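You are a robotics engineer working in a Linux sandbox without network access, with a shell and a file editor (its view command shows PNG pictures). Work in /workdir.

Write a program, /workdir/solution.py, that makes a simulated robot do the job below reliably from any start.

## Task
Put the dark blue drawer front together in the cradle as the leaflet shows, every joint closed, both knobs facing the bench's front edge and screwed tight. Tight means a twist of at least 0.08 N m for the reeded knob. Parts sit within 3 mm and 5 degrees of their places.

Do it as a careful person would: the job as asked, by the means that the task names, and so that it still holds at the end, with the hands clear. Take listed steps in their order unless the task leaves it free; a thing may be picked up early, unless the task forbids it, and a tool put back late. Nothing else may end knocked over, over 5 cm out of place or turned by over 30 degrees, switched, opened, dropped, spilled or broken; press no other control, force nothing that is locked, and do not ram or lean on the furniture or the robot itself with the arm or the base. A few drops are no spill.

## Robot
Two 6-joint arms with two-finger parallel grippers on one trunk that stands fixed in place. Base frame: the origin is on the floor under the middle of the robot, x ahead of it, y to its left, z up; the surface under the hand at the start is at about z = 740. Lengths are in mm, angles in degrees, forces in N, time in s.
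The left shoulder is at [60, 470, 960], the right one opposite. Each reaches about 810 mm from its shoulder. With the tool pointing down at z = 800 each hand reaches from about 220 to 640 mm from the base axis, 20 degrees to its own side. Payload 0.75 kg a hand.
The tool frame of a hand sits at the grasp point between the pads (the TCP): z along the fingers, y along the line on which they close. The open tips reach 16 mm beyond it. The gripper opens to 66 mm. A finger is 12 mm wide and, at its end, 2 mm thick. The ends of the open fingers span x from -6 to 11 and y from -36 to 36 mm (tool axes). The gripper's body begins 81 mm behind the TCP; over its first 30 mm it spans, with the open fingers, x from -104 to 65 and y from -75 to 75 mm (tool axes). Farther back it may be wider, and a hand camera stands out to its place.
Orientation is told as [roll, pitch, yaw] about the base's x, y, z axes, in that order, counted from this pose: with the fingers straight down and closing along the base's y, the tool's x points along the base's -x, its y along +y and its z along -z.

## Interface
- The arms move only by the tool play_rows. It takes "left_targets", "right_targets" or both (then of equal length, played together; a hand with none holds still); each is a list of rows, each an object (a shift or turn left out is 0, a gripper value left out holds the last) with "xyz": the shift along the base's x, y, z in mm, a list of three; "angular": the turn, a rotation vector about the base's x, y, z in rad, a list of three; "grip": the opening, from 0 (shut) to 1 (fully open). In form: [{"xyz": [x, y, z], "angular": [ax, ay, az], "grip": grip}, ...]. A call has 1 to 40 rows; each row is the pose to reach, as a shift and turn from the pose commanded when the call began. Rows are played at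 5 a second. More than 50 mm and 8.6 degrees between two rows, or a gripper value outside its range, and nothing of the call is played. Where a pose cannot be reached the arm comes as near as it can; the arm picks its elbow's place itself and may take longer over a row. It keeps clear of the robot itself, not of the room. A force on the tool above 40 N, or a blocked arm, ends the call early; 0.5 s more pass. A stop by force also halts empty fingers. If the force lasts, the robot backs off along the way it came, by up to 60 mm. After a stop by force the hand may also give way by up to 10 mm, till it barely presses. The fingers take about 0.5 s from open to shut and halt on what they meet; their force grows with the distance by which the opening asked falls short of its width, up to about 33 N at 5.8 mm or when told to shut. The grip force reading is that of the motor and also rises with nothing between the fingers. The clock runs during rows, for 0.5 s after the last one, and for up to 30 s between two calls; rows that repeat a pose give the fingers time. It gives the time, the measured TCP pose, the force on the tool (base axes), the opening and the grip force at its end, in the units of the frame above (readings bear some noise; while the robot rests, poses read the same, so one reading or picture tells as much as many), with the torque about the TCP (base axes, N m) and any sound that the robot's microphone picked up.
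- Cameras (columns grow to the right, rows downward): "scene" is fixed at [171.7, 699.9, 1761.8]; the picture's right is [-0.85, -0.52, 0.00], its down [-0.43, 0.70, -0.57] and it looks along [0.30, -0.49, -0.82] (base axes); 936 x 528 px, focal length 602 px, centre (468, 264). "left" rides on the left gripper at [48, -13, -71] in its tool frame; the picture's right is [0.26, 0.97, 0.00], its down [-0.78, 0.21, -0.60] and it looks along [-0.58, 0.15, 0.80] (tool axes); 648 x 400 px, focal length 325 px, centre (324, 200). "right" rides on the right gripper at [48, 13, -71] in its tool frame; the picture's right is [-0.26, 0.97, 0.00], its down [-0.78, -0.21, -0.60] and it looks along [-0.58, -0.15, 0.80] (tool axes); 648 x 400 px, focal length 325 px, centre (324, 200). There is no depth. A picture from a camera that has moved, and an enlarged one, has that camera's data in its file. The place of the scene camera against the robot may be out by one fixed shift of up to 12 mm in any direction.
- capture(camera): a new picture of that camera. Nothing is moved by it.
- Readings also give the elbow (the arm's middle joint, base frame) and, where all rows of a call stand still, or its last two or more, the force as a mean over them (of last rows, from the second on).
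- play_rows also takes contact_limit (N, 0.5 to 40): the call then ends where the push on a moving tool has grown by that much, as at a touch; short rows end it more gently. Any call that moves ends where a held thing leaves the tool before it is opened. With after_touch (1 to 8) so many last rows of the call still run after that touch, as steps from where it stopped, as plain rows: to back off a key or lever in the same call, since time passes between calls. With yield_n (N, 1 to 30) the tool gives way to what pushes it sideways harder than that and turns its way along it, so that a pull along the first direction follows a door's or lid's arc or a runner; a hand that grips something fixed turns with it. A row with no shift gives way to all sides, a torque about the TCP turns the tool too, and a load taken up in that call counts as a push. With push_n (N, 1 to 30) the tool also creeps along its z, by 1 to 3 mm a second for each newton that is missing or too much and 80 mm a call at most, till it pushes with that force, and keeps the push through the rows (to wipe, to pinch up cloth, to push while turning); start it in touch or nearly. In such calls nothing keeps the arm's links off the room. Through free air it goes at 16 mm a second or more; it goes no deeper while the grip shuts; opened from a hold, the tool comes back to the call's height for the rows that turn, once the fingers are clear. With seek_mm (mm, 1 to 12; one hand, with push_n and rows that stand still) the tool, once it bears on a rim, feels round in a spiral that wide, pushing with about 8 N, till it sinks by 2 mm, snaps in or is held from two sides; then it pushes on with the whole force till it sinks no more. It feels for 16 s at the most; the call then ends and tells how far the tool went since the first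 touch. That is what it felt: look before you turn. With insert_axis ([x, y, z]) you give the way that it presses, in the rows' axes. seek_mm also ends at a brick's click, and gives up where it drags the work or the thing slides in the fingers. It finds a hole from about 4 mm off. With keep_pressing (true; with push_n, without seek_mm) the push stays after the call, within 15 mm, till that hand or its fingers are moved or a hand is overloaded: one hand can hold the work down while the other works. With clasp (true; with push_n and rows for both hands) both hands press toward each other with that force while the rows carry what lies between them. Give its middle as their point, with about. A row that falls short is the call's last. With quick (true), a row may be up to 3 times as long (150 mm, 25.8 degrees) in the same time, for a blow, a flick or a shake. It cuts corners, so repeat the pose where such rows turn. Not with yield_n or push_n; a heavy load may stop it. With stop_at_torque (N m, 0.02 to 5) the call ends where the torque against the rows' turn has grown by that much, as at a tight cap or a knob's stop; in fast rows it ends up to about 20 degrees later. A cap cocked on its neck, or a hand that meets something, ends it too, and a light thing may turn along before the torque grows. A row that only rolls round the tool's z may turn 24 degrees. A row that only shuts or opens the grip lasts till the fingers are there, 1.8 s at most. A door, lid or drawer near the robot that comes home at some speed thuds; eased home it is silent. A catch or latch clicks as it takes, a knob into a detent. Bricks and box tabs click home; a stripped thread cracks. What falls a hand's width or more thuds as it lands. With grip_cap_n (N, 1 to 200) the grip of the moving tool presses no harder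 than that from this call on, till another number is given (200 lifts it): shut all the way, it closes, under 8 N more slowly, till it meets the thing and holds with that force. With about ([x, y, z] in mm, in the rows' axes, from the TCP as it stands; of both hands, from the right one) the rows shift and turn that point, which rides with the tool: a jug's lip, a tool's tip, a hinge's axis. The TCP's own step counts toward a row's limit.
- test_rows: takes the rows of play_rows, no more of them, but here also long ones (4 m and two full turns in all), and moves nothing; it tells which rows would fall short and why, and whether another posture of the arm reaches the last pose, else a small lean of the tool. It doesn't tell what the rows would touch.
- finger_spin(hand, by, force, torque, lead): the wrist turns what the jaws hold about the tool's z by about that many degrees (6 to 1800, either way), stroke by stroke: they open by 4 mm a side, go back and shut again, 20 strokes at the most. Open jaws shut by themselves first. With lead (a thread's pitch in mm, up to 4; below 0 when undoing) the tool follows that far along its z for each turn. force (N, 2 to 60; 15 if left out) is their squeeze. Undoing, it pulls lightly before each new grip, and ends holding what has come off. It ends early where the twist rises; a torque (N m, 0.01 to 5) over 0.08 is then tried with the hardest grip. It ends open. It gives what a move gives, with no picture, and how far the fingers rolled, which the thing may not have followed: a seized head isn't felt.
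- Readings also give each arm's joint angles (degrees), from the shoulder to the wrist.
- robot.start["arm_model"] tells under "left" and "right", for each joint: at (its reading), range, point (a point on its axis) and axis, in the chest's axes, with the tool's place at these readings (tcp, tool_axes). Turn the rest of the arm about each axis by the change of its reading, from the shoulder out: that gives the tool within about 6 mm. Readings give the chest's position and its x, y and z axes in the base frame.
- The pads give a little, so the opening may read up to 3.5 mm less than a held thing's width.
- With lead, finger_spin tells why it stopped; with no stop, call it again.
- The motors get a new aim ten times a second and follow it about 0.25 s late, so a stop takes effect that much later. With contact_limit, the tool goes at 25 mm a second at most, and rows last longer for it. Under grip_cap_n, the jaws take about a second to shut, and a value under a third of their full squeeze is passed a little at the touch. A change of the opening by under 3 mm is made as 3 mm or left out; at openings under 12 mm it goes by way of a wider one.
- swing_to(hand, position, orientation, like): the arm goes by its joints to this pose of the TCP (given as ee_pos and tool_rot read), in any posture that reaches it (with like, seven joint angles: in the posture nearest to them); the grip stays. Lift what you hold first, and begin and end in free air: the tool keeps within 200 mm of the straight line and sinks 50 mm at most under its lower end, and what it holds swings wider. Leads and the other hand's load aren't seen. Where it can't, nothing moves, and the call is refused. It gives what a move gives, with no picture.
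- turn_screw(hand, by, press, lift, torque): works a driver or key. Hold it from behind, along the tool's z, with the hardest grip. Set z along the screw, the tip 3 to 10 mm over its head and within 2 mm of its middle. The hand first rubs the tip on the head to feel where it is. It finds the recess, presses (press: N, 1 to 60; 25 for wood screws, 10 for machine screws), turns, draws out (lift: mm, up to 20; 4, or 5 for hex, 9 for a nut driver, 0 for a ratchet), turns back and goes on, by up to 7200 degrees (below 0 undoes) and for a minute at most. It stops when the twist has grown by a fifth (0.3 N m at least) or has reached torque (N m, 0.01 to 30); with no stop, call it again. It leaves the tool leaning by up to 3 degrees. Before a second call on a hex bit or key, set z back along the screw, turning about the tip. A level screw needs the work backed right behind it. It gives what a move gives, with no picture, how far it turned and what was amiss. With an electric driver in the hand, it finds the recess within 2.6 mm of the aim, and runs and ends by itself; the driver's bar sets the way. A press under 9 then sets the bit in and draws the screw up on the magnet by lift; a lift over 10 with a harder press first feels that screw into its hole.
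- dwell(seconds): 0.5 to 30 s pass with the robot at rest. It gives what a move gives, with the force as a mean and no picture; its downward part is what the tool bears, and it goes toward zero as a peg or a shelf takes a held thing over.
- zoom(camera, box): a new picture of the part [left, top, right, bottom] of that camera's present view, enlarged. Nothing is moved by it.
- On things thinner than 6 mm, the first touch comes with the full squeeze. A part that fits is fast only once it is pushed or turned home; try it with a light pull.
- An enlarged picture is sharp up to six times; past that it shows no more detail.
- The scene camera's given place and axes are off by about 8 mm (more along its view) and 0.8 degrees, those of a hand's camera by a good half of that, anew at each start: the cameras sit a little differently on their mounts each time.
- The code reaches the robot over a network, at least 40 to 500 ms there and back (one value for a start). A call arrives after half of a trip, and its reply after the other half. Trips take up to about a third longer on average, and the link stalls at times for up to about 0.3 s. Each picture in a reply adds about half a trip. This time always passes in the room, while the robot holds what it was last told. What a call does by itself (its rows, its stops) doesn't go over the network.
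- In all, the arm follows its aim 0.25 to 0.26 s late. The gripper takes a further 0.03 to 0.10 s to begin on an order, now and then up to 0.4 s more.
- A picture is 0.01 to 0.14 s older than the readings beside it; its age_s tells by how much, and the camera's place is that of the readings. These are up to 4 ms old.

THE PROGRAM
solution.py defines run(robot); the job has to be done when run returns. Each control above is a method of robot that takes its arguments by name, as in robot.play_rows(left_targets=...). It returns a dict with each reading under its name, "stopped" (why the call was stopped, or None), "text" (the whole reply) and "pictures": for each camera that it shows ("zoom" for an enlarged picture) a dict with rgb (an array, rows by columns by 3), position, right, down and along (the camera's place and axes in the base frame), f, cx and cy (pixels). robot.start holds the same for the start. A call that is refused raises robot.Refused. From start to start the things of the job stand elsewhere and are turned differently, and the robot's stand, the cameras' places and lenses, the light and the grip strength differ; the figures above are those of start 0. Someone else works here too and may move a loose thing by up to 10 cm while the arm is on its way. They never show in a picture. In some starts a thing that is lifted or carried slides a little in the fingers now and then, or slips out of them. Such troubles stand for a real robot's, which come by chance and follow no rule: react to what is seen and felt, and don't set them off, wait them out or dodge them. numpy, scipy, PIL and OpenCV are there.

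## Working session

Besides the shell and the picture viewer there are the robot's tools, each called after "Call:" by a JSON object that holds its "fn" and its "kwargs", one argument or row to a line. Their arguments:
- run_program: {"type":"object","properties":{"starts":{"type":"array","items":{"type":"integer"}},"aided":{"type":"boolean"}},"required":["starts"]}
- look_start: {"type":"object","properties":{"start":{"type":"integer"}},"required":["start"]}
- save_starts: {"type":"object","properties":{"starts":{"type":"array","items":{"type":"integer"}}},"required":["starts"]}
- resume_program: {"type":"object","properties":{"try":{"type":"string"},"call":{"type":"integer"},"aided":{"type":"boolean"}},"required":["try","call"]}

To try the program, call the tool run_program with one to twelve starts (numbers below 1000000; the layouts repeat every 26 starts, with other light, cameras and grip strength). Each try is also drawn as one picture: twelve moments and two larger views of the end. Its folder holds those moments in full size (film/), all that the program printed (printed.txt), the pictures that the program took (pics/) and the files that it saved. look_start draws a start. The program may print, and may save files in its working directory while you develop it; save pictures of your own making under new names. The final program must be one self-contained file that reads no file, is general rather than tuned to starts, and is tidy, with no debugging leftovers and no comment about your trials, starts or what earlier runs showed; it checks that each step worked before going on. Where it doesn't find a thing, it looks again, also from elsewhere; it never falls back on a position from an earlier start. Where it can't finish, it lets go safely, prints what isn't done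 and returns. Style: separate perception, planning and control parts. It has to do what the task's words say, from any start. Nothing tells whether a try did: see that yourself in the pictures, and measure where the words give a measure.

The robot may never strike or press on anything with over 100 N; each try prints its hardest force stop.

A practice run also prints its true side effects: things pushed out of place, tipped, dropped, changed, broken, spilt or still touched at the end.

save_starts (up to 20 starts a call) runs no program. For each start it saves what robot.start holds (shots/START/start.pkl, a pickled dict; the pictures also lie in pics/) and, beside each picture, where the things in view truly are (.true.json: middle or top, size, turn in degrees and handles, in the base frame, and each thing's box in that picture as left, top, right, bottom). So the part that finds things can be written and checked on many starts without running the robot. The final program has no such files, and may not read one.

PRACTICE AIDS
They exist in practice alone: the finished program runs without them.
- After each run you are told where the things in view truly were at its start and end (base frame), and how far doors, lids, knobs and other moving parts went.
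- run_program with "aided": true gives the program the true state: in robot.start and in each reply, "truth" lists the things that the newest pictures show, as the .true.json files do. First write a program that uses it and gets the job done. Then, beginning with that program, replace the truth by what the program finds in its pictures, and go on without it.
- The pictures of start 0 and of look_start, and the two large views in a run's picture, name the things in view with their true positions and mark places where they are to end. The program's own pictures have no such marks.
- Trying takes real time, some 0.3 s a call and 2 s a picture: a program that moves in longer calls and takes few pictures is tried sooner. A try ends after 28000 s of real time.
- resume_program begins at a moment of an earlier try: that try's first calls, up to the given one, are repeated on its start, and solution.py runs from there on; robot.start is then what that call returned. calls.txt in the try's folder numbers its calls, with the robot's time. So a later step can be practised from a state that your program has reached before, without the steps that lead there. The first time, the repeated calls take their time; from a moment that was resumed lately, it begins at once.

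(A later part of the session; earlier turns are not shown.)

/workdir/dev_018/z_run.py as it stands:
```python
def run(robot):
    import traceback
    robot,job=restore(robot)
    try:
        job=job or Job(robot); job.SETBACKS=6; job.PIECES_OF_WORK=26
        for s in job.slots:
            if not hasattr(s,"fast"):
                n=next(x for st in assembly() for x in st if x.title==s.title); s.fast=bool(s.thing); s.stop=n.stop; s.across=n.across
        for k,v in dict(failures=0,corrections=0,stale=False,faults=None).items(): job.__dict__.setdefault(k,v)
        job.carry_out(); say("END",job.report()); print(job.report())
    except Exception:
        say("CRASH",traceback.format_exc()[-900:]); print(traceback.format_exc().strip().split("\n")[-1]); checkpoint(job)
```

```bash
cd /workdir && cat dev/h_drive.py dev/i_hands.py
```

```text
# ======================================================================================
# Control: driving the soft arms
# ======================================================================================


class Drive:
    """Turns wanted joint readings into commands. It learns the arm's sag and friction as it goes.

    Rows count from a commanded pose that the robot doesn't tell, so that is estimated too.
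    """

    STIFFNESS = np.array([43, 265, 227, 10.4, 37, 10.4])
    SMALLEST_MOVE = np.array([0.03, 0.03, 0.04, 0.1, 0.08, 0.12]) * DEG

    def __init__(self, hand, q):
        self.hand, self.q, self.load = hand, q, (0.0, np.zeros(3))
        self.sag = np.array([0.23, 0.07, 0.75, 0.4]) * DEG
        self.friction = np.array([0.19, 1.0, 0.45, 0.18, 0.27, 0.21]) * DEG
        self.cov = np.diag(np.r_[np.zeros(6), np.array([0.05, 0.04, 0.4, 0.4]) * DEG, 0.15 * self.friction] ** 2)
        self.forget_aim(q)

    def forget_aim(self, q):
        """Takes the command to be the one that would leave the arm at q."""
        self.q, self.way = q, np.zeros(6)
        self.aim = self.command(q, self.way)
        self.cov[:6, :] = self.cov[:, :6] = 0
        self.cov[:6, :6] = np.diag(np.r_[np.full(3, 2 * DEG), np.full(3, 12)] ** 2)
        self.learn(q)

    def droop(self, q):
        posture = Posture(self.hand, q)
        own = posture.weight_torques()
        return np.r_[0, self.sag, 0] * own + (posture.weight_torques(*self.load) - own) / self.STIFFNESS

    def command(self, q, way):
        return Posture(self.hand, q - self.droop(q) + self.friction * way).tool

    def commands(self, path):
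        """The poses to command for a path of joint readings, pushing each joint the way it has to go."""
        poses, rest, way = [], self.q, np.zeros(6)
        for q in path:
            moves = np.abs(q - rest) > self.SMALLEST_MOVE
            way, rest = np.where(moves, np.sign(q - rest), way), np.where(moves, q, rest)
            poses.append(self.command(q, way))
        self.way = way
        return poses

    def lead(self, q, force, point):
        """How far beyond q the joints must be sent to press with a force (N) at a point."""
        return Posture(self.hand, q).twists().T @ np.r_[cross(point, force), force] / 1000 / self.STIFFNESS

    def learn(self, q):
        """Takes in where the joints came to rest in free air."""
        aimed = joint_angles(self.hand, self.aim)
        travel, self.q = np.abs(q - self.q).max(), q
        if aimed is None:
            return
        self.cov[:6, :6] += np.diag(np.r_[np.full(3, 0.1 * DEG), np.full(3, 0.3)] ** 2) * (1 + 6 * min(travel, 0.5))
        posture = Posture(self.hand, aimed)
        errors = twists(posture.tool)
        errors[3:, 3:] = np.eye(3)
        rates = np.c_[np.linalg.lstsq(posture.twists(), errors, rcond=1e-6)[0],
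                      np.diag(posture.weight_torques())[:, 1:5], -np.diag(self.way)]
        noise = np.where(self.way != 0, 0.06 * DEG, 0.7 * self.friction)
        gain = self.cov @ rates.T @ np.linalg.inv(rates @ self.cov @ rates.T + np.diag(noise ** 2))
        step = gain @ (q - aimed - self.droop(q) + self.friction * self.way)
        self.cov = self.cov - gain @ rates @ self.cov
        self.aim = pose(self.aim[:3, :3] @ rotation(step[:3]), self.aim[:3, 3] + step[3:6])
        self.sag, self.friction = self.sag + step[6:10], np.maximum(self.friction + step[10:], 0.05 * DEG)


class Arms:
    """The robot's two arms: plays paths of joint readings and keeps the latest readings."""

    ROW_SHIFT, ROW_TURN, ROW_ROLL, ROWS = 49.0, 8.4 * DEG, 23 * DEG, 40

    def __init__(self, robot):
        self.robot = robot
        self.take(robot.start)
        self.drives = {hand: Drive(hand, self.q[hand]) for hand in SIDE}

    def take(self, reply):
        self.reply = reply
        self.q = {hand: joint_angles(hand, tool_reading(reply, hand)) for hand in SIDE}
        for hand, q in self.q.items():
            if q is None:
                self.q[hand] = np.delete(reply[hand + "_joint angles"], 2) * DEG
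        self.opening = {hand: reply[hand + "_grip_width"] for hand in SIDE}
        return reply

    def follow(self, paths, openings=None, free=True, **options):
        """Plays a path for each hand named; returns why it was stopped, or None."""
        stopped = self.play({hand: self.drives[hand].commands(path) for hand, path in paths.items()},
                            openings, **options)
        if free and not stopped:
            for hand in paths:
                self.drives[hand].learn(self.q[hand])
        return stopped

    def play(self, commands, openings=None, **options):
        """Commands a list of poses for each hand named, in rows that are short enough."""
        count = max(map(len, commands.values()))
        steps = [{hand: self.drives[hand].aim for hand in commands}]
        for k in range(count):
            last, step = steps[-1], {hand: poses[min(k, len(poses) - 1)] for hand, poses in commands.items()}
            size = max(np.max(np.divide(gap(last[hand], step[hand]), (self.ROW_SHIFT, self.ROW_TURN)))
                       for hand in step)
            pieces = int(size) + 1
            steps += [{hand: blend(last[hand], step[hand], n / pieces) for hand in step}
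                      for n in range(1, pieces + 1)]
        for first in range(1, len(steps), self.ROWS):
            chunk = steps[first:first + self.ROWS]
            rows = {hand + "_targets": [self._row(hand, step[hand], (openings or {}).get(hand)) for step in chunk]
                    for hand in commands}
            stopped = self.take(self.robot.play_rows(**rows, **options))["stopped"]
            for hand in commands:
                self.drives[hand].aim = chunk[-1][hand]
                if stopped:
                    self.drives[hand].forget_aim(self.q[hand])
            if stopped:
                return stopped
        return None

    def twist(self, hand, moves, squeeze):
        """Makes some moves, each an opening and then an angle of the last joint; returns the torque at the end."""
        drive, rows, rolled = self.drives[hand], [], 0.0
        start = joint_angles(hand, drive.aim)[5]
        for opening, angle in moves:
            goal = SIDE[hand] * (angle - start)
            rows += [{"angular": (roll * drive.aim[:3, 2]).tolist(), "grip": opening / FULL_OPENING}
                     for roll in np.linspace(rolled, goal, int(abs(goal - rolled) / self.ROW_ROLL) + 2)]
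            rolled = goal
        reply = self.take(self.robot.play_rows(**{hand + "_targets": rows}, grip_cap_n=squeeze))
        drive.aim, drive.q = drive.aim @ pose(rot_z(rolled)), self.q[hand]
        if reply["stopped"]:
            drive.forget_aim(self.q[hand])
        return -np.dot(reply[hand + "_wrist_torque"], tool_reading(reply, hand)[:3, 2])

    def _row(self, hand, target, opening):
        aim = self.drives[hand].aim
        row = {"xyz": (target[:3, 3] - aim[:3, 3]).tolist(),
               "angular": rotation_vector(target[:3, :3] @ aim[:3, :3].T).tolist()}
        if opening is not None:
            row["grip"] = float(np.clip(opening / FULL_OPENING, 0, 1))
        return row


# ======================================================================================
# Control: moving and looking
# ======================================================================================


class Setback(Exception):
    """Something didn't go as planned."""


class Lost(Setback):
    """A part isn't where it was taken to be."""

    def __init__(self, thing):
        super().__init__(f"the {thing.family} isn't where it should be")
        self.thing = thing


def joint_path(start, waypoints, stride):
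    """Joint angles for rows that pass some waypoints, with about `stride` mm between them."""
    path = []
    for end in waypoints:
        count = int(np.linalg.norm((end - start) * Workspace.LEVERS) / stride) + 1
        path += [start + (end - start) * k / count for k in range(1, count + 1)] + [end]
        start = end
    return path


class Hands:
    """Moves the arms through the scene and keeps the scene up to date."""

    def __init__(self, robot):
        self.robot, self.arms, self.scene = robot, Arms(robot), Scene(robot.start)
        self.lenses = {camera: Picture(raw) for camera, raw in robot.start["pictures"].items()}
        self.back = self.bare = self.steadying = None
        self.middle = np.mean([tool_reading(robot.start, hand)[1, 3] for hand in SIDE])
        self.sync()

    def sync(self):
        self.scene.read(self.arms.q, self.arms.opening)
        for hand, drive in self.arms.drives.items():
            drive.load = self.scene.load(hand)

    def arm(self, hand):
        """The arm as it truly stands."""
        scene, thing = self.scene, self.scene.held(hand)
        tool, values = scene.tools[hand], scene.belief.values
        cargo = (thing.kind, values[thing.name]) if thing else ()
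        return Arm(hand, tool.q + tool.slack(values, tool.torques), values[hand][10:], scene.opening[hand], *cargo)

    def space(self):
        things = {thing: self.scene.pose(thing) for thing in self.scene.things if not thing.holder}
        back = np.full(len(Workspace.YS), 520.0) if self.back is None else self.back
        return Workspace(things, [self.arm(hand) for hand in SIDE], back, self.middle)

    def grips(self, hand):
        """Whether the fingers' opening bears out that the hand holds something."""
        thing = self.scene.held(hand)
        return bool(thing) and self.scene.opening[hand] > max(thing.grasp.width - 5, 1.2)

    # Moves

    def follow(self, paths, opening=None, **options):
        """Plays paths of joint readings; a stop is a setback."""
        stopped = self.arms.follow(paths, dict.fromkeys(paths, opening), **options)
        self.sync()
        for hand in paths:
            if self.scene.held(hand) and not self.grips(hand):
                raise Lost(self.scene.held(hand))
        if stopped:
            raise Setback(f"the arm was stopped: {stopped}")

    def travel(self, goal, opening=None):
        """Takes an arm through free air to a posture, with the other one out of its way."""
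        if not goal:
            raise Setback("a pose is out of reach")
        hand = goal.hand
        for clear_way in (False, True):
            arm, space = self.arm(hand), self.space()
            arm = arm.holding(max(arm.opening, opening or 0), arm.kind, arm.hold)
            spare = np.minimum(space.with_arms().clearance(arm.at(goal.q)), IN_TRANSIT)
            route = space.route(arm, goal.q) if clear_way or (space.clearance(arm.at(goal.q)) >= spare).all() else None
            if route:
                slack = arm.q - self.arms.q[hand]
                return self.follow({hand: [q - slack for q in joint_path(arm.q, route, 38 if arm.kind else 50)]}, opening)
            if clear_way or self.scene.held(other(hand)) or self.steadying == other(hand):
                break
            self.park(other(hand))
        raise Setback(f"there is no way for the {hand} arm")

    def park(self, hand):
        arm = self.arm(hand)
        goal = arm.reaching(pose(TOOL_DOWN, (300, shoulder(hand)[1], 1030)))
        if np.abs(goal.q - arm.q).max() < 3 * DEG:
            return
        route = self.space().route(arm, goal.q)
        if not route:
            raise Setback(f"the {hand} arm can't get clear")
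        self.follow({hand: [q - arm.q + self.arms.q[hand] for q in joint_path(arm.q, route, 50)]})

    def line(self, hand, tools, stride):
        """Joint readings along straight lines through some tool poses."""
        path, start = [], self.scene.tool(hand)
        for end in tools:
            distance, angle = gap(start, end)
            count = int(max(distance, 200 * angle) / stride) + 1
            path += [self.scene.readings_for(hand, blend(start, end, k / count)) for k in range(1, count + 1)]
            start = end
        if any(q is None for q in path):
            raise Setback(f"the {hand} arm can't reach")
        return path

    def glide(self, hand, *tools, stride=12, **options):
        self.follow({hand: self.line(hand, tools, stride)}, **options)

    def settle(self, hand, tool, points, tolerance, way=np.zeros(3)):
        """Brings the tool to a pose, till some points (in tool axes) are within the tolerance; along `way`, thrice that."""
        for attempt in range(5):
            misses = apply(self.scene.tool(hand), points) - apply(tool, points)
            miss = np.linalg.norm(misses - np.outer(misses @ way, way) * 2 / 3, axis=1).max()
            if miss < tolerance * (1 + 0.2 * attempt):
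                return
            self.glide(hand, tool)

    def press(self, hand, tool, force, stride=6):
        """Goes toward a pose in touch with something, and presses there with a force."""
        path = self.line(hand, [tool], stride)
        lead = self.arms.drives[hand].lead(path[-1], force, tool[:3, 3])
        self.follow({hand: path + [path[-1] + lead]}, free=False)

    def ease(self, hand):
        """Takes the push off the arm where it stands."""
        self.arms.drives[hand].q = self.arms.q[hand]
        self.follow({hand: [self.arms.q[hand]]}, free=False)

    def grip(self, hand, opening):
        self.arms.play({hand: [self.arms.drives[hand].aim] * 2}, {hand: opening}, grip_cap_n=HARDEST_GRIP)
        self.sync()

    # Looks

    def view(self, camera, focus=None, lasting=False):
        """A new view; it is enlarged to the points in focus if they are small in it."""
        if focus is not None:
            lens = self.lenses[camera]
            pixels, depth = lens.pixels(self.scene.belief.pose(self.scene.camera(camera)), focus)
            size = lens.size * max((np.ptp(pixels, axis=0) + 90 * lens.f / abs(depth.mean())) / lens.size).clip(0.2, 1)
            corner = np.clip((pixels.min(0) + pixels.max(0) - size) / 2, 0, lens.size - size)
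            if size[0] < 0.75 * lens.size[0]:
                raw = self.robot.zoom(camera=camera, box=np.r_[corner, corner + size].astype(int).tolist())
                return self.scene.view(camera, raw["pictures"]["zoom"], True, lasting)
        return self.scene.view(camera, self.robot.capture(camera=camera)["pictures"][camera], False, lasting)

    def expect(self, views, thing):
        """Takes in some views, which must show a thing about where it is taken to be."""
        if self.scene.track(views, [thing]):
            raise Lost(thing)

    def hidden_share(self, arm, eye, points):
        """The share of some points that a camera on this arm, in another posture, wouldn't see."""
        scene = self.scene
        tools = {**scene.tools, arm.hand: ToolFrame(arm.hand, arm.hand + " play",
                                                    arm.q - self.arm(arm.hand).q + self.arms.q[arm.hand], 0)}
        placed = [(scene.belief.pose(frame), shape) for frame, shape in scene.bodies() + scene.robot_bodies(tools)]
        depth = first_hits(eye, points - eye, placed)[0]
        camera = arm.tool @ scene.belief.values[arm.hand + " camera"]
        lens = self.lenses[arm.hand]
        pixels, ahead = lens.pixels(camera, points)
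        return np.mean((depth < 1 - 6 / np.linalg.norm(points - eye, axis=1)) | ~lens.shows(pixels, 10) | (ahead < 0))

    def viewpoint(self, hand, points, avoid=(), **wishes):
        space = self.space()
        return viewpoint(space.with_arms(*space.arms, *avoid), self.arm(hand), self.scene.belief.values[hand + " camera"],
                         points, lambda arm, eye: self.hidden_share(arm, eye, points), **wishes)

    def survey(self):
        """Looks over the whole bench with all three cameras, till everything is found."""
        scene, views = self.scene, []
        for attempt, stops in enumerate((((330, 470), (330, 300), (330, 150)), ((280, 220), (400, 400)),
                                         ((420, 170), (280, 520)))):
            for x, y in stops:
                tools = {hand: pose(rot_z(0.3 * attempt * s) @ rot_y(12 * DEG) @ TOOL_DOWN, (x, self.middle - s * y, 1030))
                         for hand, s in SIDE.items()}
                goals = {hand: goal for hand, tool in tools.items() if (goal := self.arm(hand).reaching(tool))}
                if scene.things:
                    for goal in goals.values():
                        self.travel(goal, None if scene.held(goal.hand) else FULL_OPENING)
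                else:
                    self.follow({hand: joint_path(self.arms.q[hand], [goal.q], 50) for hand, goal in goals.items()})
                views += [self.view(camera, lasting=True) for camera in ["scene"] * (y != 300) + list(SIDE)]
            tied = scene.survey(views)
            if not scene.missing():
                break
        for view, thing in itertools.product(tied, scene.loose("rail") + scene.loose("upright")):
            if not thing.identified:
                scene.read_grooves(view, thing)
        bench = scene.bench_map(tied)
        self.bare = bench.bare(apply(scene.pose(t), t.kind.probes) for t in scene.loose() if t.kind is not PANEL)
        scene.forget_views()
        if scene.missing():
            raise Setback("not found: " + ", ".join(scene.missing()))
        if self.back is None:
            self.middle = scene.pose(scene.cradle)[1, 3]
            self.back = free_depth(self.space().things, bench.leaflet(self.middle))

    def is_bare(self, points):
        """Whether the bench under some points was seen to be empty."""
        cells = BenchMap.cells(points)
        return bool((cells >= 0).all() and (cells < self.bare.shape).all() and self.bare[cells[:, 0], cells[:, 1]].all()
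                    and points[:, 0].min() > BENCH_FRONT + 5)

    def identify(self):
        """Looks at the narrow faces of rails and uprights till it is known which is which and where the grooves are."""
        scene, tried = self.scene, []
        while unseen := scene.identify():
            def order(face):
                return tried.count(face), (scene.pose(face[0])[:3, :3] @ scene.narrow_face(*face)[0]) @ (1, 0, -2)

            thing, side = face = min(unseen, key=order)
            if tried.count(face) > 1:
                raise Setback(f"the groove of the {thing.family} can't be made out")
            tried.append(face)
            T, (normal, points) = scene.pose(thing), scene.narrow_face(thing, side)
            points = apply(T, points[::16, 3:12:2].reshape(-1, 3))
            hands = sorted((hand for hand in SIDE if not scene.held(hand)), key=lambda hand: SIDE[hand] * T[1, 3])
            goal = next(filter(None, (self.viewpoint(hand, points, facing=unit(T[:3, :3] @ normal + 0.5 * EZ))
                                      for hand in hands)), None)
            if goal:
                self.travel(goal, FULL_OPENING)
                view = self.view(goal.hand)
                self.expect([view], thing)
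                for part in scene.loose("rail") + scene.loose("upright"):
                    if not part.identified:
                        scene.read_grooves(view, part)
```

```bash
cd /workdir && cat dev/j_skills.py
```

```text
# ======================================================================================
# Control: taking, passing on and fitting parts
# ======================================================================================


class Fitter(Hands):
    """The skills of the job. Each checks its outcome and raises a Setback if that is wrong."""

    PADS = np.array([(0, 0, 12), (0, 0, -12), (0, 12, 0)], float)
    KNOB_CLEAR, LIGHT_GRIP, STEADYING_PUSH = 39.0, 8, 12.0
    SNUG_TWIST, LASTING_TWIST, TIGHT_TWIST = 0.1, 0.17, 0.27

    def find(self, cameras, thing, focus=None):
        """Measures where a thing is, from the cameras named; those but the first are enlarged to the focus."""
        self.expect([self.view(camera, focus if k else None) for k, camera in enumerate(cameras)], thing)

    def grasp_of(self, thing):
        return thing.grasp.measured(self.scene.belief.values[thing.name])

    def close_on(self, hand, thing, grasp, cameras):
        """From the end of the grasp's way in: goes in by sight and shuts the fingers."""
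        scene = self.scene
        self.find(cameras, thing)
        self.glide(hand, grasp.approach(scene.pose(thing))[1])
        self.find(cameras, thing)
        try:
            tool = grasp.approach(scene.pose(thing))[0]
            self.glide(hand, tool, stride=7)
            self.settle(hand, tool, self.PADS, 1.3)
            self.grip(hand, 0)
            if not grasp.width - 4.2 < scene.opening[hand] < grasp.width + 2.5:
                raise Lost(thing)
        except Setback:
            self.open_and_leave(hand, grasp, scene.pose(thing))
            raise

    def open_and_leave(self, hand, grasp, T):
        self.grip(hand, grasp.opening)
        tools = grasp.approach(T)
        start = self.scene.tool(hand)
        self.glide(hand, *(shifted(start, tool[:3, 3] - tools[0][:3, 3]) for tool in tools[1:]), stride=8)

    def pick(self, thing, option):
        hand, grasp = option.arm.hand, option.grasp
        self.travel(option.arm, grasp.opening)
        self.close_on(hand, thing, grasp, [hand])
        self.scene.hold(hand, thing, grasp)
        self.sync()
        self.glide(hand, shifted(self.scene.tool(hand), 45 * EZ), stride=9)
        self.find([hand], thing)

    def pass_on(self, thing, meeting):
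        """Hands a part to the other hand."""
        scene, giver, taker, grasp = self.scene, thing.holder, other(thing.holder), meeting.grasp
        self.travel(meeting.arm)
        self.find([giver], thing)
        self.travel(self.arm(taker).reaching(grasp.approach(scene.pose(thing))[2], 6 * DEG), grasp.opening)
        self.close_on(taker, thing, grasp, [taker, giver])
        given, T = self.grasp_of(thing), scene.pose(thing)
        scene.hold(taker, thing, grasp)
        self.open_and_leave(giver, given, T)
        self.find([taker, giver], thing)

    def lay_down(self, thing, option):
        scene, hand = self.scene, thing.holder
        self.travel(self.arm(hand).reaching(shifted(option.pose @ option.grasp.tool, 45 * EZ), 6 * DEG))
        for height in (8, 0):
            scene.track([self.view(hand)], [thing])
            self.glide(hand, shifted(option.pose @ self.grasp_of(thing).tool, (height - 1) * EZ), stride=8, free=height > 0)
        self.ease(hand)
        grasp = self.grasp_of(thing)
        scene.let_go(thing)
        self.open_and_leave(hand, grasp, scene.pose(thing))
        self.find([hand], thing)

    # Fitting a part into its slot

    def aim(self, slot, thing, lift, nudge=0.0, roll=0.0):
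        """The tool's pose with the held part so far from home, shifted by the nudge and turned round the way in."""
        T = slot.socket(self.scene.pose) @ shifted(slot.raised(lift), nudge) @ pose(rot_x(roll))
        return T @ self.grasp_of(thing).tool

    def offsets(self, slot, thing, nudge=0.0):
        """How far the part's leading points are from home: along the way in, and aside from it; and its turn."""
        T, points = inverse(slot.socket(self.scene.pose)) @ self.scene.pose(thing), slot.leading_points()
        ways = apply(T, points) - apply(slot.offset, points) - nudge
        lifts = -ways @ slot.way
        return lifts, np.linalg.norm(ways + lifts[:, None] * slot.way, axis=1), gap(T, slot.offset)[1]

    def joint_points(self, slot, lift):
        """Points that show the part's leading end and what it goes into."""
        base = self.scene.pose(slot.base.thing)
        return np.vstack([apply(base @ slot.raised(lift + more), slot.leading_points()) for more in (0, 10)])

    def watch(self, hand, slot, grasp):
        """Puts the free hand's camera where it sees the joint; returns the cameras to look with."""
        arm, base, points = self.arm(hand), self.scene.pose(slot.base.thing), self.joint_points(slot, slot.depth + 6)
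        tools = [base @ slot.raised(lift) @ grasp.tool for lift in (0, slot.depth / 2, slot.depth)]
        tools += grasp.approach(base @ slot.offset)[1:]
        tools += [base @ slot.offset @ pose(rot_x(roll)) @ grasp.tool for roll in slot.rolls]
        avoid = [there for tool in tools if (there := arm.reaching(tool, np.pi))]
        sight = unit(points.mean(0) - (tools[2] @ self.scene.belief.values[hand + " camera"])[:3, 3])
        goal = self.viewpoint(other(hand), points, avoid, across=EX if len(slot.guides) == 3 else sight)
        if not goal:
            self.park(other(hand))
            return [hand, "scene"]
        self.travel(goal, FULL_OPENING)
        return [hand, other(hand)]

    def line_up(self, slot, thing, entry, nudge, cameras):
        """Brings the part's leading end, by sight, just short of an entry."""
        for attempt in range(6):
            points = apply(self.scene.belief.values[thing.name], slot.leading_points())
            self.settle(thing.holder, self.aim(slot, thing, entry + 3.5, nudge), points, 0.7, slot.way)
            self.find(cameras, thing, self.joint_points(slot, entry))
            lifts, aside, angle = self.offsets(slot, thing, nudge)
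            if aside.max() < 0.9 + 0.2 * attempt and angle < (1.5 + 0.3 * attempt) * DEG and lifts.max() < entry + 7:
                return

    def push(self, slot, thing, lift, nudge, force):
        """Moves the part on to so far from home, and presses there with a force."""
        way = self.scene.pose(slot.base.thing)[:3, :3] @ slot.way
        self.press(thing.holder, self.aim(slot, thing, lift, nudge), force * way)
        return self.offsets(slot, thing)[0]

    def step_in(self, slot, thing, entry, nudge):
        """Takes the part gently a little past an entry."""
        if self.push(slot, thing, entry - 4.5, nudge, 0).max() > entry - 2.5:
            self.push(slot, thing, entry - 4.5, nudge, 3)

    def push_home(self, slot, thing, force):
        """Pushes the part to its stop, harder where it sticks, and presses it there with a force."""
        lift, extra = self.offsets(slot, thing)[0].mean(), 0
        while extra < 15:
            target = max(lift - 16, slot.stop)
            before, lift = lift, self.push(slot, thing, target, 0, extra + force * (target == 0)).mean()
            if lift < slot.stop + 2:
                break
            extra += 5 * (before - lift < 2)

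    def draw_back(self, slot, thing, lift):
        """Draws a held part straight back till it is so far from home."""
        way = self.scene.pose(slot.base.thing)[:3, :3] @ slot.way * (self.offsets(slot, thing)[0].min() - lift)
        self.glide(thing.holder, shifted(self.scene.tool(thing.holder), way), stride=8)

    def enter(self, slot, thing, cameras):
        """Takes a held part as far into its slot as it goes without being turned, and looks after each step."""
        nudges, pushes, entry = {entry: slot.nudges(entry) for entry in slot.entries}, 0, slot.depth
        while True:
            self.scene.sway()
            self.find(cameras, thing, self.joint_points(slot, entry))
            lift = self.offsets(slot, thing)[0].max()
            entry = max((entry for entry in slot.entries if lift > entry - 1.8), default=0)
            if pushes and lift < slot.stop + 2 + 0.6 * pushes:
                return
            if pushes == 3 or entry and not nudges[entry]:
                raise Setback(f"the {slot.title} won't go in")
            if entry:
                nudge = nudges[entry].pop(0)
                self.line_up(slot, thing, entry, nudge, cameras)
                self.step_in(slot, thing, entry, nudge)
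            else:
                pushes += 1
                self.push_home(slot, thing, 5 * pushes)

    def stand_up(self, slot, thing, cameras):
        """Brings a rail that is home and still held, and the front with it, to where it belongs in the cradle."""
        scene, hand = self.scene, thing.holder
        self.ease(hand)
        for _ in range(3):
            home = slot.nominal(scene.pose(scene.cradle))
            if abs(apply(inverse(home), scene.pose(thing)[:3, 3])[0]) < 0.8:
                break
            self.settle(hand, home @ self.grasp_of(thing).tool, self.PADS, 0.6, EZ)
            scene.sway()
            self.find(cameras, thing)

    def fit(self, slot, thing, cameras):
        """Brings a part that is held before or in its slot home, and lets go of it."""
        scene, hand = self.scene, thing.holder
        try:
            self.enter(slot, thing, cameras)
            if slot.kind is KNOB:
                self.glide(hand, *(self.aim(slot, thing, slot.stop, roll=roll) for roll in slot.rolls), stride=25, free=False)
            elif slot.kind is RAIL:
                self.stand_up(slot, thing, cameras)
        except Setback:
            if self.grips(hand):
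                self.draw_back(slot, thing, slot.depth + 14)
                raise
            if self.offsets(slot, thing)[0].mean() > min(slot.entries) - 4:
                raise
        grasp, T = self.grasp_of(thing), scene.pose(thing)
        scene.seat(thing, slot.base.thing, inverse(scene.pose(slot.base.thing)) @ slot.socket(scene.pose) @ slot.raised(slot.stop))
        slot.thing = thing
        self.ease(hand)
        self.open_and_leave(hand, grasp, T)
        scene.sway()
        self.find(cameras, thing)
        if slot.kind is not KNOB:
            self.check_home(slot)

    def check_home(self, slot):
        lifts, aside, angle = self.offsets(slot, slot.thing)
        if lifts.mean() > 2.5 or lifts.max() > 4 or aside.max() > 4 or angle > 4 * DEG:
            raise Setback(f"the {slot.title} isn't home")
        self.scene.belief.observe(slot.thing.frame, slot.base.thing.frame, slot.offset, spread((0.3, 1.5, 0.7), (2.5, 0.6, 0.5)))
        slot.fast = True

    def insert(self, slot, thing, put):
        """Takes a held part to its slot and puts it in."""
        hand = thing.holder
        self.scene.turn(thing, inverse(put.turn))
        self.travel(put.arm)
        self.find([hand], thing)
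        self.glide(hand, self.aim(slot, thing, slot.depth + 12))
        self.fit(slot, thing, self.watch(hand, slot, self.grasp_of(thing)))

    def reseat(self, slot):
        """Takes hold of a part that doesn't sit right in its slot, and brings it home."""
        thing = slot.thing
        option = Planner(self.space(), thing, slot).regrasp(self.scene.pose(thing))
        if not option:
            raise Setback(f"the {slot.title} is out of reach")
        hand = option.arm.hand
        self.travel(option.arm, option.grasp.opening)
        cameras = self.watch(hand, slot, option.grasp)
        self.close_on(hand, thing, option.grasp, cameras)
        self.scene.hold(hand, thing, option.grasp)
        slot.thing = None
        self.sync()
        self.fit(slot, thing, cameras)

    # Screwing a knob tight

    def centre_on(self, hand, slot):
        """Measures a knob on its stud and puts the open fingers round it; returns how far it is from home."""
        scene, knob = self.scene, slot.thing
        self.grip(hand, self.KNOB_CLEAR)
        scene.sway()
        scene.belief.loosen(knob.name, spread((0, 0.7, 0.7), (1, 0.3, 0.3)))
        self.find([hand], knob)
        axes = axes_from(scene.pose(slot.base.thing)[:3, 0], scene.tool(hand)[:3, 1])
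        self.settle(hand, pose(axes, apply(scene.pose(knob), -KNOB_GRIP * EX)), self.PADS, 0.9)
        return self.offsets(slot, knob)[0].mean()

    def twist(self, hand, moves, squeeze):
        torque = self.arms.twist(hand, moves, squeeze)
        self.sync()
        return torque

    def run_down(self, hand, start, end):
        """Turns a knob by a few light strokes while the hand stays centred; returns their number, and if it got stiff."""
        centre = self.scene.tool(hand)[:3, 3]
        for count in range(1, 6):
            torque = self.twist(hand, [(self.KNOB_CLEAR, start), (0, end)], self.LIGHT_GRIP)
            stiff = torque > self.SNUG_TWIST or self.scene.opening[hand] < 20
            if stiff or np.linalg.norm(self.scene.tool(hand)[:3, 3] - centre) > 2.5:
                break
        return count, stiff

    def pull_tight(self, hand, start):
        """Turns a knob on by small steps with the hardest grip; True once it bears a twist that shows it tight."""
        torques = []
        self.twist(hand, [(self.KNOB_CLEAR, start)], HARDEST_GRIP)
        for angle in np.arange(1, 10) * 1.1 * DEG:
            torques.append(self.twist(hand, [(0, start + SIDE[hand] * angle)], HARDEST_GRIP))
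            if min(torques[-2:]) > self.SNUG_TWIST and len(torques) > 1 and torques[-1] > self.TIGHT_TWIST:
                return True
        return np.mean(torques[-5:]) > self.LASTING_TWIST

    def screw(self, hand, slot):
        """Screws the knob that the hand is at down its stud and tight."""
        strokes, stiff = 0, False
        while strokes < 45:
            lift = self.centre_on(hand, slot)
            start, end = self.space().stroke(self.arm(hand))
            if lift < 2.5 and (stiff or lift < 0.6 or strokes > 20) and self.pull_tight(hand, start):
                slot.fast = True
                return
            if lift > THREAD - 0.3:
                self.grip(hand, 0)
                self.glide(hand, self.scene.tool(hand) @ pose(None, (lift - THREAD + 2) * EZ), free=False)
            count, stiff = self.run_down(hand, start, end)
            strokes += count
        raise Setback(f"the {slot.title} doesn't get tight")

    def steady(self, option, rail, cameras):
        """Takes hold of the top rail, stands the front upright and holds it down."""
        scene, hand = self.scene, option.arm.hand
        self.travel(option.arm, option.grasp.opening)
        scene.sway()
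        self.close_on(hand, rail.thing, option.grasp, cameras)
        self.steadying = hand
        target = tool = rail.nominal(scene.pose(scene.cradle)) @ option.grasp.tool
        self.settle(hand, tool, self.PADS, 0.8, EZ)
        for _ in range(3):
            self.press(hand, target, -self.STEADYING_PUSH * EZ)
            miss = (scene.tool(hand) - tool)[:3, 3] * (1, 1, 0)
            if np.linalg.norm(miss) < 1.2:
                break
            target = shifted(target, -miss)
        scene.sway()

    def release(self, option, rail):
        """Takes the steadying hand off the top rail, and leaves the front upright."""
        hand, home = option.arm.hand, rail.nominal(self.scene.pose(self.scene.cradle))
        self.steadying = None
        try:
            self.ease(hand)
            self.settle(hand, home @ option.grasp.tool, self.PADS, 0.8, EZ)
        finally:
            self.open_and_leave(hand, option.grasp, home)
        self.scene.sway()

    def tighten(self, slot, rail):
        """Screws a knob tight that sits on its stud, while the other hand steadies the front if it can."""
        scene, knob = self.scene, slot.thing
        turner, holder = screwing(self.space(), slot, rail.thing, scene.pose(scene.cradle))
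        if not turner:
            raise Setback(f"the {slot.title} is out of reach")
        hand = turner.arm.hand
        self.travel(turner.arm, self.KNOB_CLEAR)
        try:
            if holder:
                self.steady(holder, rail, [other(hand), hand])
                if np.abs(self.arm(hand).q - turner.arm.q).max() > 5 * DEG:
                    self.travel(turner.arm, self.KNOB_CLEAR)
            self.find([hand], knob)
            self.glide(hand, turner.grasp.approach(scene.pose(slot.base.thing) @ slot.raised(THREAD))[1])
            try:
                self.screw(hand, slot)
            finally:
                T = scene.pose(knob)
                self.open_and_leave(hand, turner.grasp.measured(inverse(scene.tool(hand)) @ T), T)
        finally:
            if self.steadying:
                self.release(holder, rail)
```

```bash
cd /workdir && cat dev/k_job.py dev/y_debug.py dev/z_run.py
```

```text
# ======================================================================================
# Control: the job
# ======================================================================================


class Job(Fitter):
    """Follows the leaflet's steps."""

    PIECES_OF_WORK, SETBACKS, CORRECTIONS = 70, 16, 5

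    def __init__(self, robot):
        super().__init__(robot)
        self.steps = assembly()
        self.slots, self.top = [slot for step in self.steps[1:] for slot in step], self.steps[-2][0]
        self.failures, self.corrections, self.stale, self.faults, self.moved = 0, 0, False, [], set()
        for hand in SIDE:
            self.scene.place_camera(hand, self.scene.view(hand, robot.start["pictures"][hand]))

    def take_stock(self):
        """Finds every thing's place, and which way round it lies."""
        if self.stale or self.scene.missing():
            self.stale = False
            self.survey()
        self.identify()

    def strike_out(self):
        """Opens the slots again whose parts are gone from them."""
        self.steps[0][0].thing = self.scene.cradle
        for slot in self.slots:
            if slot.thing not in self.scene.things:
                slot.thing, slot.fast = None, False

    def move_aside(self, thing, slot=None):
        """Lays a held part down where it can be taken for a slot, or else where it is out of the way."""
        space, cradle = self.space(), self.scene.pose(self.scene.cradle)
        if not slot:
            space = built(space, [slot for slot in self.slots if slot.kind is not KNOB], cradle)
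        option = Planner(space, thing, slot).resting_place(thing.holder, self.grasp_of(thing), self.is_bare)
        if not option:
            raise Setback(f"there is no room to lay the {thing.family} down")
        self.moved.add(thing)
        self.lay_down(thing, option)

    def clear_away(self, things):
        """Moves the first of some loose parts that can be taken out of the way; False if none can."""
        for thing in things:
            option = Planner(self.space(), thing).best_pick(self.scene.pose(thing))
            if option:
                self.pick(thing, option)
                self.move_aside(thing)
                return True
        return False

    def fill(self, slots):
        """Fills one of some slots, unless a part first has to be moved away that they would shut in."""
        scene, space, kind = self.scene, self.space(), slots[0].kind
        trapped = [thing for thing in scene.loose()
                   if thing not in self.moved and shut_in(space, thing, slots, scene.pose(scene.cradle))]
        parts = [thing for thing in trapped if thing.kind is kind][:1]
        stuck = [thing for thing in trapped if thing not in parts]
        if self.clear_away(stuck):
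            return
        parts = parts or [thing for thing in scene.loose() if thing.kind is kind]
        options = [Option(option.cost, option.arm, option.grasp, slot=slot, thing=thing)
                   for slot, thing in itertools.product(slots, parts)
                   if (option := Planner(space, thing, slot).best_pick(scene.pose(thing)))]
        choice = cheapest(options)
        if stuck or not choice:
            if self.clear_away(part for thing in stuck or parts for part in obstacles(space, thing)):
                return
        if not choice:
            raise Setback(f"no part for the {slots[0].title} can be taken")
        self.pick(choice.thing, choice)
        self.deliver(choice.thing, sorted(slots, key=lambda slot: slot is not choice.slot))

    def deliver(self, thing, slots):
        """Puts a held part into one of some slots, if need be by the other hand, or else lays it down."""
        slots = [slot for slot in slots if slot.kind is thing.kind and not slot.thing]
        for _ in range(2):
            planners = [Planner(self.space(), thing, slot) for slot in slots]
            for planner in planners:
                put = planner.put(thing.holder, self.grasp_of(thing), 4 * DEG)
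                if put:
                    return self.insert(planner.slot, thing, put)
            meeting = next(filter(None, (planner.handover(thing.holder, self.grasp_of(thing)) for planner in planners)), None)
            if not meeting:
                break
            self.pass_on(thing, meeting)
        self.move_aside(thing, *slots[:1])

    def next_slots(self):
        """The slots of the first step that aren't done."""
        return next(filter(None, ([slot for slot in step if not slot.fast] for step in self.steps[1:])), [])

    def inspect(self):
        """Looks at the whole front from both ends; returns the slots whose joints gape or whose parts are out of place."""
        scene, slots = self.scene, [slot for slot in self.slots if slot.thing]
        cradle = scene.pose(scene.cradle)
        for hand, s in SIDE.items():
            points = apply(cradle, list(itertools.product([-12], (-60 * s, -180 * s), (35, 120, 200))))
            goal = self.viewpoint(hand, points, facing=unit((-1, -1.2 * s, 0.7)), nearest=220)
            self.travel(goal, FULL_OPENING) if goal else self.park(hand)
        scene.sway()
        for slot in slots:
            scene.belief.loosen(slot.thing.name, spread(0.4, 0.6))
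        self.expect([self.view(hand) for hand in SIDE], self.top.thing)
        cradle, faults = scene.pose(scene.cradle), []
        for slot in slots:
            distance, angle = gap(scene.pose(slot.thing), slot.nominal(cradle))
            gaping = slot.kind is RAIL and self.offsets(slot, slot.thing)[0].max() > 2
            if gaping or angle > 4 * DEG or distance > (6 if self.next_slots() else 2 if slot.kind is RAIL else 2.7):
                faults.append(slot)
        return faults

    def advance(self):
        """Does the next piece of work; returns whether there is none left."""
        self.strike_out()
        for hand in SIDE:
            if self.scene.held(hand):
                self.deliver(self.scene.held(hand), self.next_slots() if self.failures < 3 else [])
                return False
        slots = self.next_slots()
        slack = next((slot for slot in slots if slot.thing), None)
        if self.stale or self.scene.missing() or self.scene.identify():
            self.take_stock()
        elif self.faults is None and self.top.fast:
            self.faults = self.inspect()
            if self.faults and self.corrections < self.CORRECTIONS:
                self.corrections += 1
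                self.top.fast, self.faults = False, None
        elif slack and slack.kind is KNOB:
            self.faults = None
            self.tighten(slack, self.top)
        elif slack:
            self.reseat(slack)
        elif slots:
            self.fill(slots)
        else:
            return True
        return False

    def recover(self, trouble):
        """Forgets what has turned out to be wrong; after two failures in a row, all is looked over again."""
        print(f"Setback: {trouble}")
        self.failures += 1
        self.stale = self.failures > 1
        for hand in SIDE:
            if self.scene.held(hand) and not self.grips(hand):
                self.scene.remove(self.scene.held(hand))
        if isinstance(trouble, Lost) and trouble.thing in self.scene.loose():
            self.scene.remove(trouble.thing)
        self.sync()

    def attempt(self, work):
        """Does some work and returns its result, or None after a setback."""
        try:
            return work()
        except (Setback, self.robot.Refused, np.linalg.LinAlgError) as trouble:
            self.recover(trouble)
            return None

    def carry_out(self):
        setbacks = 0
        for _ in range(self.PIECES_OF_WORK):
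            finished = self.attempt(self.advance)
            if finished is None:
                setbacks += 1
            else:
                self.failures = 0
            if finished or setbacks == self.SETBACKS:
                break
        for thing in filter(None, map(self.scene.held, SIDE)):
            self.attempt(lambda: self.move_aside(thing))
        for hand in 2 * list(SIDE):
            self.attempt(lambda: self.park(hand))

    def report(self):
        undone = [slot.title for slot in self.slots if not slot.fast or slot in (self.faults or [])]
        if undone:
            return "Not done: " + ", ".join(undone)
        return "The drawer front is done." if self.faults is not None else "Not done: the last check"


def run(robot):
    job = Job(robot)
    job.carry_out()
    print(job.report())


# ---- development only ----
import glob, io, pickle, re, sys, time
np.set_printoptions(precision=1, suppress=True, linewidth=220)
G = globals()
def _registry():
    R = {}
    for k, v in G.items():
        if isinstance(v, type) and v.__module__ == G["__name__"]: R["c:" + k] = v
        elif isinstance(v, Kind): R["k:" + k] = v; R["s:" + k] = v.shape
        elif isinstance(v, Shape): R["h:" + k] = v
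    for k, v in FINGERS.items(): R[f"f:{k}"] = v
    R["robot"] = G.get("ROBOT_NOW", R)
    return R
def dumps(obj):
    ids = {id(v): k for k, v in _registry().items()}
    f = io.BytesIO(); p = pickle.Pickler(f); p.persistent_id = lambda o: ids.get(id(o)); p.dump(obj); return f.getvalue()
def loads(b):
    R = _registry(); u = pickle.Unpickler(io.BytesIO(b)); u.persistent_load = R.__getitem__; return u.load()
class Counting:
    def __init__(self, robot):
        self._r, self.start, self.Refused, self.n, self.last = robot, robot.start, robot.Refused, 0, robot.start; self.time = robot.start['time']
    def __getattr__(self, name):
        def call(**kw):
            self.n += 1; self.last = r = getattr(self._r, name)(**kw); self.time = r.get('time', self.time)
            if "truth" in r:
                tt = r["truth"]; TRUTH["raw"] = tt
                if name in ("capture", "zoom"): TRUTH["now"] = (TRUTH.get("now", []) if TRUTH.get("n") == self.n - 1 else []) + [x for x in tt if "centre" in x]; TRUTH["n"] = self.n
            if r.get("stopped") or name in ("finger_spin",) or re.search("sound|hear|crack|click|thud", r["text"]): say("  !", name, r.get("stopped"), "|", " ".join(l for l in r["text"].split("\n") if not re.match(r"(left|right|time|chest)", l))[:420])
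            return r
        return call
def say(*a):
    r = G.get("ROBOT_NOW")
    if not r: return print(*a)
    with open("log.txt", "a") as f: print("[%d %.0f]" % (r.n, r.time), *a, file=f)
def overlay(rgb, E, gam=0.7):
    im = np.ascontiguousarray((255 * (rgb / 255.) ** gam).astype(np.uint8))
    for e in E:
        t = e.misfit(np.zeros_like(e.pixels), np.full(len(e.pixels), 1.5))[1] if hasattr(e, "offsets") else np.ones(len(e.pixels))
        for u, n, tt, f in zip(e.pixels, e.normal, t, e.firm):
            c = ((0, 255, 0) if f else (0, 220, 255)) if tt > 0.2 else (255, 0, 0)
            tn = np.array([n[1], -n[0]]) * 2
            cv2.line(im, tuple((16 * (u - tn)).astype(int).tolist()), tuple((16 * (u + tn)).astype(int).tolist()), c, 1, cv2.LINE_AA, 4)
    return im
def wrap(cls, name):
    def deco(f):
        old = getattr(cls, name); setattr(cls, name, lambda *a, **k: f(old, *a, **k))
    return deco
@wrap(Scene, "view")
def _(old, self, camera, raw, *a, **k):
    v = old(self, camera, raw, *a, **k); v.picture.rgb = raw["rgb"]; v.picture.info = {k: x for k, x in raw.items() if k != "rgb"}
    v.picture.call = G["ROBOT_NOW"].n if "ROBOT_NOW" in G else 0
    return v
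def draw(scene, views):
    ims = []
    for v in views:
        f = Fit(scene.belief, [v.with_bodies(scene.bodies())], [t.frame for t in scene.things]); f._sample()
        for e in f.edges: e.search(4, 9)
        im = overlay(v.picture.rgb, f.edges); ims.append(cv2.resize(im, None, fx=400 / im.shape[0], fy=400 / im.shape[0], interpolation=cv2.INTER_AREA))
    return np.hstack(ims)
def stash(tag, scene, views, extra=None):
    keep = [(v.picture.rgb, v.picture.channels) for v in views]
    for v in views: v.picture.rgb = v.picture.channels = None
    open(f"{tag}.pkl", "wb").write(dumps((scene, views, extra)))
    for v, k in zip(views, keep): v.picture.rgb, v.picture.channels = k
def describe(scene):
    return " ".join("%s%s" % (t.kind.name[:2] + t.name.split()[1], scene.pose(t)[:3, 3].round().astype(int)) for t in scene.things)
SUP = []
@wrap(Scene, "fit")
def _(old, self, views, things, *a):
    f = old(self, views, things, *a); c = sum(f.counts.values(), np.zeros(2)); SUP.append("%d/%d" % tuple(c)); return f
TRUTH = {}
def errs(scene, watched):
    tr = TRUTH.get("now")
    if not tr: return ""
    def err(t):
        c = apply(scene.pose(t), (t.kind.probes.min(0) + t.kind.probes.max(0)) / 2)
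        m = min(tr, key=lambda x: np.linalg.norm(np.array(x["centre"]) - c)); return c - m["centre"]
    ref = [t for t in scene.things if t.placed and t.kind is RAIL][:1]
    return "ERR " + " ".join(str(err(t) - (err(ref[0]) if ref and t is not ref[0] else 0)) for t in watched)
@wrap(Scene, "track")
def _(old, self, views, watched):
    if "ROBOT_NOW" not in G: return old(self, views, watched)
    n = G["ROBOT_NOW"].n; stash(f"look{n:04d}", self, views, watched); before = {t: self.pose(t) for t in self.things}; held = {t: self.belief.values[t.name] for t in watched}
    SUP.clear(); r = old(self, views, watched)
    cv2.imwrite(f"look{n:04d}.jpg", draw(self, views)[..., ::-1])
    gone = [t.name for t in before if t not in self.things]
    say("    look", " ".join("%s d%.1f/%.1f" % (t.name, gap(held[t], self.belief.values[t.name])[0], gap(held[t], self.belief.values[t.name])[1] / DEG) for t in watched), " ".join(SUP), "LOST" * bool(r), "GONE %s" % gone if gone else "", errs(self, watched))
    return r
@wrap(Scene, "survey")
def _(old, self, views):
    if "ROBOT_NOW" not in G: return old(self, views)
    n = G["ROBOT_NOW"].n; stash(f"survey{n:04d}", self, views); t0 = time.process_time()
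    r = old(self, views); say("survey tied", len(r), "of", len(views), describe(self), self.missing(), "%.0fs" % (time.process_time() - t0))
    return r
def checkpoint(job):
    r = G["ROBOT_NOW"]
    if "time" not in r.last: r.dwell(seconds=0.5)
    say("checkpoint"); open("state%04d_t%.2f.pkl" % (r.n, r.last["time"]), "wb").write(dumps(job))
def restore(robot):
    """The job as it was saved at the moment that this run resumes."""
    G["ROBOT_NOW"] = r = Counting(robot)
    if robot.start["time"] > 0:
        start = os.getcwd().split("start")[-1].split("_")[0]
        f = sorted(glob.glob("/workdir/runs/*start%s*/state*_t%.2f.pkl" % (start, robot.start["time"])))[-1]
        r.n = int(f.split("state")[-1][:4]); print("resumed", f)
        return r, loads(open(f, "rb").read())
    return r, None
def gd(g): return 'w%d at%s z%s x%s'%(g.width,g.tool[:3,3].round(),g.tool[:3,2].round(1),g.tool[:3,0].round(1))
@wrap(Fitter,"pick")
def _(old,self,thing,o):
    say("PICK",thing.name,o.arm.hand,gd(o.grasp),"cost %.1f"%o.cost,"q",(o.arm.q/DEG).round(),getattr(o,'slot',None) and o.slot.title); old(self,thing,o); say("  held",gd(self.grasp_of(thing)),"width",self.scene.opening[o.arm.hand])
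@wrap(Fitter,"pass_on")
def _(old,self,thing,o):
    say("PASS",thing.name,gd(o.grasp),"cost %.1f"%o.cost,o.pose[:3,3]); old(self,thing,o); say("  held",gd(self.grasp_of(thing)),"width",self.scene.opening[thing.holder])
@wrap(Fitter,"lay_down")
def _(old,self,thing,o):
    say("LAY",thing.name,o.pose[:3,3],"cost %.1f"%o.cost); old(self,thing,o)
@wrap(Fitter,"insert")
def _(old,self,slot,thing,o):
    say("INSERT",slot.title,thing.holder,"cost %.1f"%o.cost,"q",(o.arm.q/DEG).round()); return old(self,slot,thing,o)
@wrap(Fitter,"offsets")
def _(old,self,slot,thing,*a):
    r=old(self,slot,thing,*a); K=slot.socket(self.scene.pose); T=inverse(K)@self.scene.pose(thing); B=inverse(self.scene.pose(self.scene.cradle))@K
    say("    lift %.1f..%.1f aside %.1f"%(r[0].min(),r[0].max(),r[1].max()),(T[:3,3]-slot.offset[:3,3]),"rot",rotation_vector(T[:3,:3]@slot.offset[:3,:3].T)/DEG,"lean %.1f"%(np.arcsin(B[0,2])/DEG),"F",np.array(self.arms.reply[thing.holder+"_ft_force"]).round() if thing.holder else ""); return r
@wrap(Fitter,"step_in")
def _(old,self,slot,thing,entry,nudge):
    say("  STEP",slot.title,entry,nudge); return old(self,slot,thing,entry,nudge)
@wrap(Fitter,"push_home")
def _(old,self,slot,thing,force):
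    say("  PUSH",slot.title,force); return old(self,slot,thing,force)
@wrap(Fitter,"twist")
def _(old,self,hand,moves,sq):
    r=old(self,hand,moves,sq); say("  twist",[(o,round(a/DEG)) for o,a in moves],sq,"%.2f"%r,self.scene.opening[hand],self.arms.reply[hand+"_ee_pos"]); return r
@wrap(Fitter,"pull_tight")
def _(old,self,*a):
    r=old(self,*a); say("TIGHT",r); return r
@wrap(Fitter,"reseat")
def _(old,self,slot):
    say("RESEAT",slot.title); return old(self,slot)
@wrap(Fitter,"tighten")
def _(old,self,slot,rail):
    say("TIGHTEN",slot.title); return old(self,slot,rail)
@wrap(Fitter,"steady")
def _(old,self,o,rail,cams):
    say("STEADY",o.arm.hand,gd(o.grasp),"cost %.1f"%o.cost); old(self,o,rail,cams); S=self.scene; h=o.arm.hand
    say("  steady miss",(S.tool(h)-rail.nominal(S.pose(S.cradle))@o.grasp.tool)[:3,3],"F",self.arms.reply[h+"_ft_force"])
@wrap(Job,"inspect")
def _(old,self):
    r=old(self); c=self.scene.pose(self.scene.cradle)
    say("INSPECT",[s.title for s in r]," ".join(str((inverse(c)@self.scene.pose(s.thing))[:3,3]-s.nominal(np.eye(4))[:3,3]) for s in self.slots if s.thing))
    say("  TRUE",sorted({(x["name"].split()[-1][:2],*map(int,x["centre"])) for x in TRUTH.get("now",[]) if x["name"]!="leaflet"})); return r
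@wrap(Job,"advance")
def _(old,self):
    if self.scene.things: checkpoint(self)
    return old(self)
@wrap(Job,"recover")
def _(old,self,trouble):
    import traceback
    say("SETBACK",repr(trouble)[:110],[f.name for f in traceback.extract_tb(trouble.__traceback__) if f.name not in ("<lambda>","_")][2:]); return old(self,trouble)
@wrap(Fitter,"centre_on")
def _(old,self,hand,slot):
    r=old(self,hand,slot); S=self.scene; say("  knob lift %.1f at"%r,apply(inverse(slot.nominal(S.pose(S.cradle))),S.pose(slot.thing)[:3,3]),"true",sorted({(x["name"].split()[-1][:2],*map(int,x["centre"])) for x in TRUTH.get("now",[]) if x["name"].split()[-1] in ("panel","knob","rail")}),"F other",self.arms.reply[other(hand)+"_ft_force"]); return r
def upgrade(job):
    """Brings a job that was saved by older code up to date."""
    if not hasattr(job,"top"):
        new=assembly()
        for a,b in zip(sum(job.steps,[]),sum(new,[])): b.thing,b.fast=a.thing,getattr(a,"fast",bool(a.thing))
        job.steps=new; job.slots=[s for st in new[1:] for s in st]; job.top=new[-2][0]; job.faults=[]; job.moved=set(); job.steadying=None
        for t in job.scene.things:
            if t.grasp: t.grasp.planned=True
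    for k,v in dict(failures=0,corrections=0,stale=False).items(): job.__dict__.setdefault(k,v)
    return job
def run(robot):
    import traceback
    robot,job=restore(robot)
    try:
        job=upgrade(job or Job(robot)); job.SETBACKS=7; job.PIECES_OF_WORK=36
        job.carry_out(); say("END",job.report()); print(job.report())
    except Exception:
        say("CRASH",traceback.format_exc()[-900:]); print(traceback.format_exc().strip().split("\n")[-1]); checkpoint(job)
```

```bash
cd /workdir && grep -h '  ! ' runs/*/log.txt | sed -E 's/^\[[0-9 ]+\]//; s/[0-9]+(\.[0-9]+)?/N/g' | cut -c1-260 | sort | uniq -c | sort -rn | head -30
```

```text
      6    ! finger_spin the jaws are shut, and hold nothing | fingers rolled: N strokes: N stopped: the jaws are shut, and hold nothing
      5    ! play_rows stopped in row N (left hand): the held thing left the tool; the commanded pose is now the measured one | stopped in row N (left hand): the held thing left the tool; the commanded pose is now the measured one
      3    ! play_rows stopped in row N (right hand): the held thing left the tool; the commanded pose is now the measured one | stopped in row N (right hand): the held thing left the tool; the commanded pose is now the measured one
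      1    ! finger_spin the force on the tool changed by as much as was asked; the commanded pose is now the measured one | stopped: the force on the tool changed by as much as was asked; the commanded pose is now the measured one fingers rolled: N strokes: N
```

```bash
cd /workdir && grep -B4 -A8 '  ! ' runs/018_start10/log.txt | cut -c1-200 | head -60
```

```text
[400 585]   knob at [-1.4 -0.4 -0.9] want 0.6 true panels [465.0]
[403 593]   twist [(39.0, 10), (0, 166)] 8 -0.00 29.4 [454.2, -106.3, 854.0]
[404 598]   twist [(39.0, 10), (0, 166)] 8 0.06 28.9 [454.1, -105.9, 854.6]
[405 603]   twist [(39.0, 10), (0, 166)] 8 0.02 28.4 [454.1, -105.4, 856.0]
[406 610]   ! play_rows stopped in row 16 (right hand): the held thing left the tool; the commanded pose is now the measured one | stopped in row 16 (right hand): the held thing left the tool; the com
[406 610]   twist [(39.0, 10), (0, 166)] 8 -0.00 0.0 [453.5, -104.1, 857.3]
[409 611]     look knob 56 d1.2/0.9 117/124 56/84 45/72   ERR [ 0.5  0.8 -0.7]
[413 615]     lift -1.1..-0.3 aside 1.5 [ 0.7  1.5 -0.2] rot [ 0.1 -1.5  0.4] F 
[413 615]   knob at [ 0.1 -0.7 -1.1] want 0.0 true panels [465.0, 466.0]
[414 617]   twist [(39.0, 10)] 200 -0.01 38.9 [453.1, -107.6, 851.3]
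[415 618]   twist [(0, 12)] 200 0.17 28.7 [452.7, -106.5, 852.8]
[416 620]   twist [(0, 13)] 200 0.19 28.7 [452.8, -106.4, 853.1]
[417 620]   twist [(0, 14)] 200 0.17 28.7 [452.8, -106.2, 853.5]
--
[420 624]   twist [(0, 18)] 200 0.22 28.7 [452.9, -106.3, 853.8]
[421 625]   twist [(0, 19)] 200 0.16 28.7 [452.9, -106.1, 854.0]
[422 626]   twist [(0, 21)] 200 0.22 28.7 [452.8, -106.2, 853.9]
[422 626] TIGHT False
[423 630]   ! play_rows stopped in row 10 (right hand): the held thing left the tool; the commanded pose is now the measured one | stopped in row 10 (right hand): the held thing left the tool; the com
[423 630]   twist [(39.0, 10), (0, 166)] 8 -0.02 7.8 [454.1, -106.0, 853.0]
[426 631]     look knob 56 d1.0/1.1 84/128 62/83 58/78   ERR [0.6 8.  9.7]
[428 633]     lift -0.6..-0.3 aside 0.6 [0.5 0.6 0. ] rot [ 0.  -0.6 -0.1] F 
[428 633]   knob at [-0.5 -1.6 -0.9] want 0.0 true panels [465.0]
[429 635]   twist [(39.0, 16)] 200 0.01 38.6 [452.3, -107.6, 851.8]
[430 637]   twist [(0, 17)] 200 0.20 28.7 [452.4, -107.3, 852.3]
[431 638]   twist [(0, 19)] 200 0.47 28.7 [452.5, -107.0, 852.7]
[431 638] TIGHT True
```

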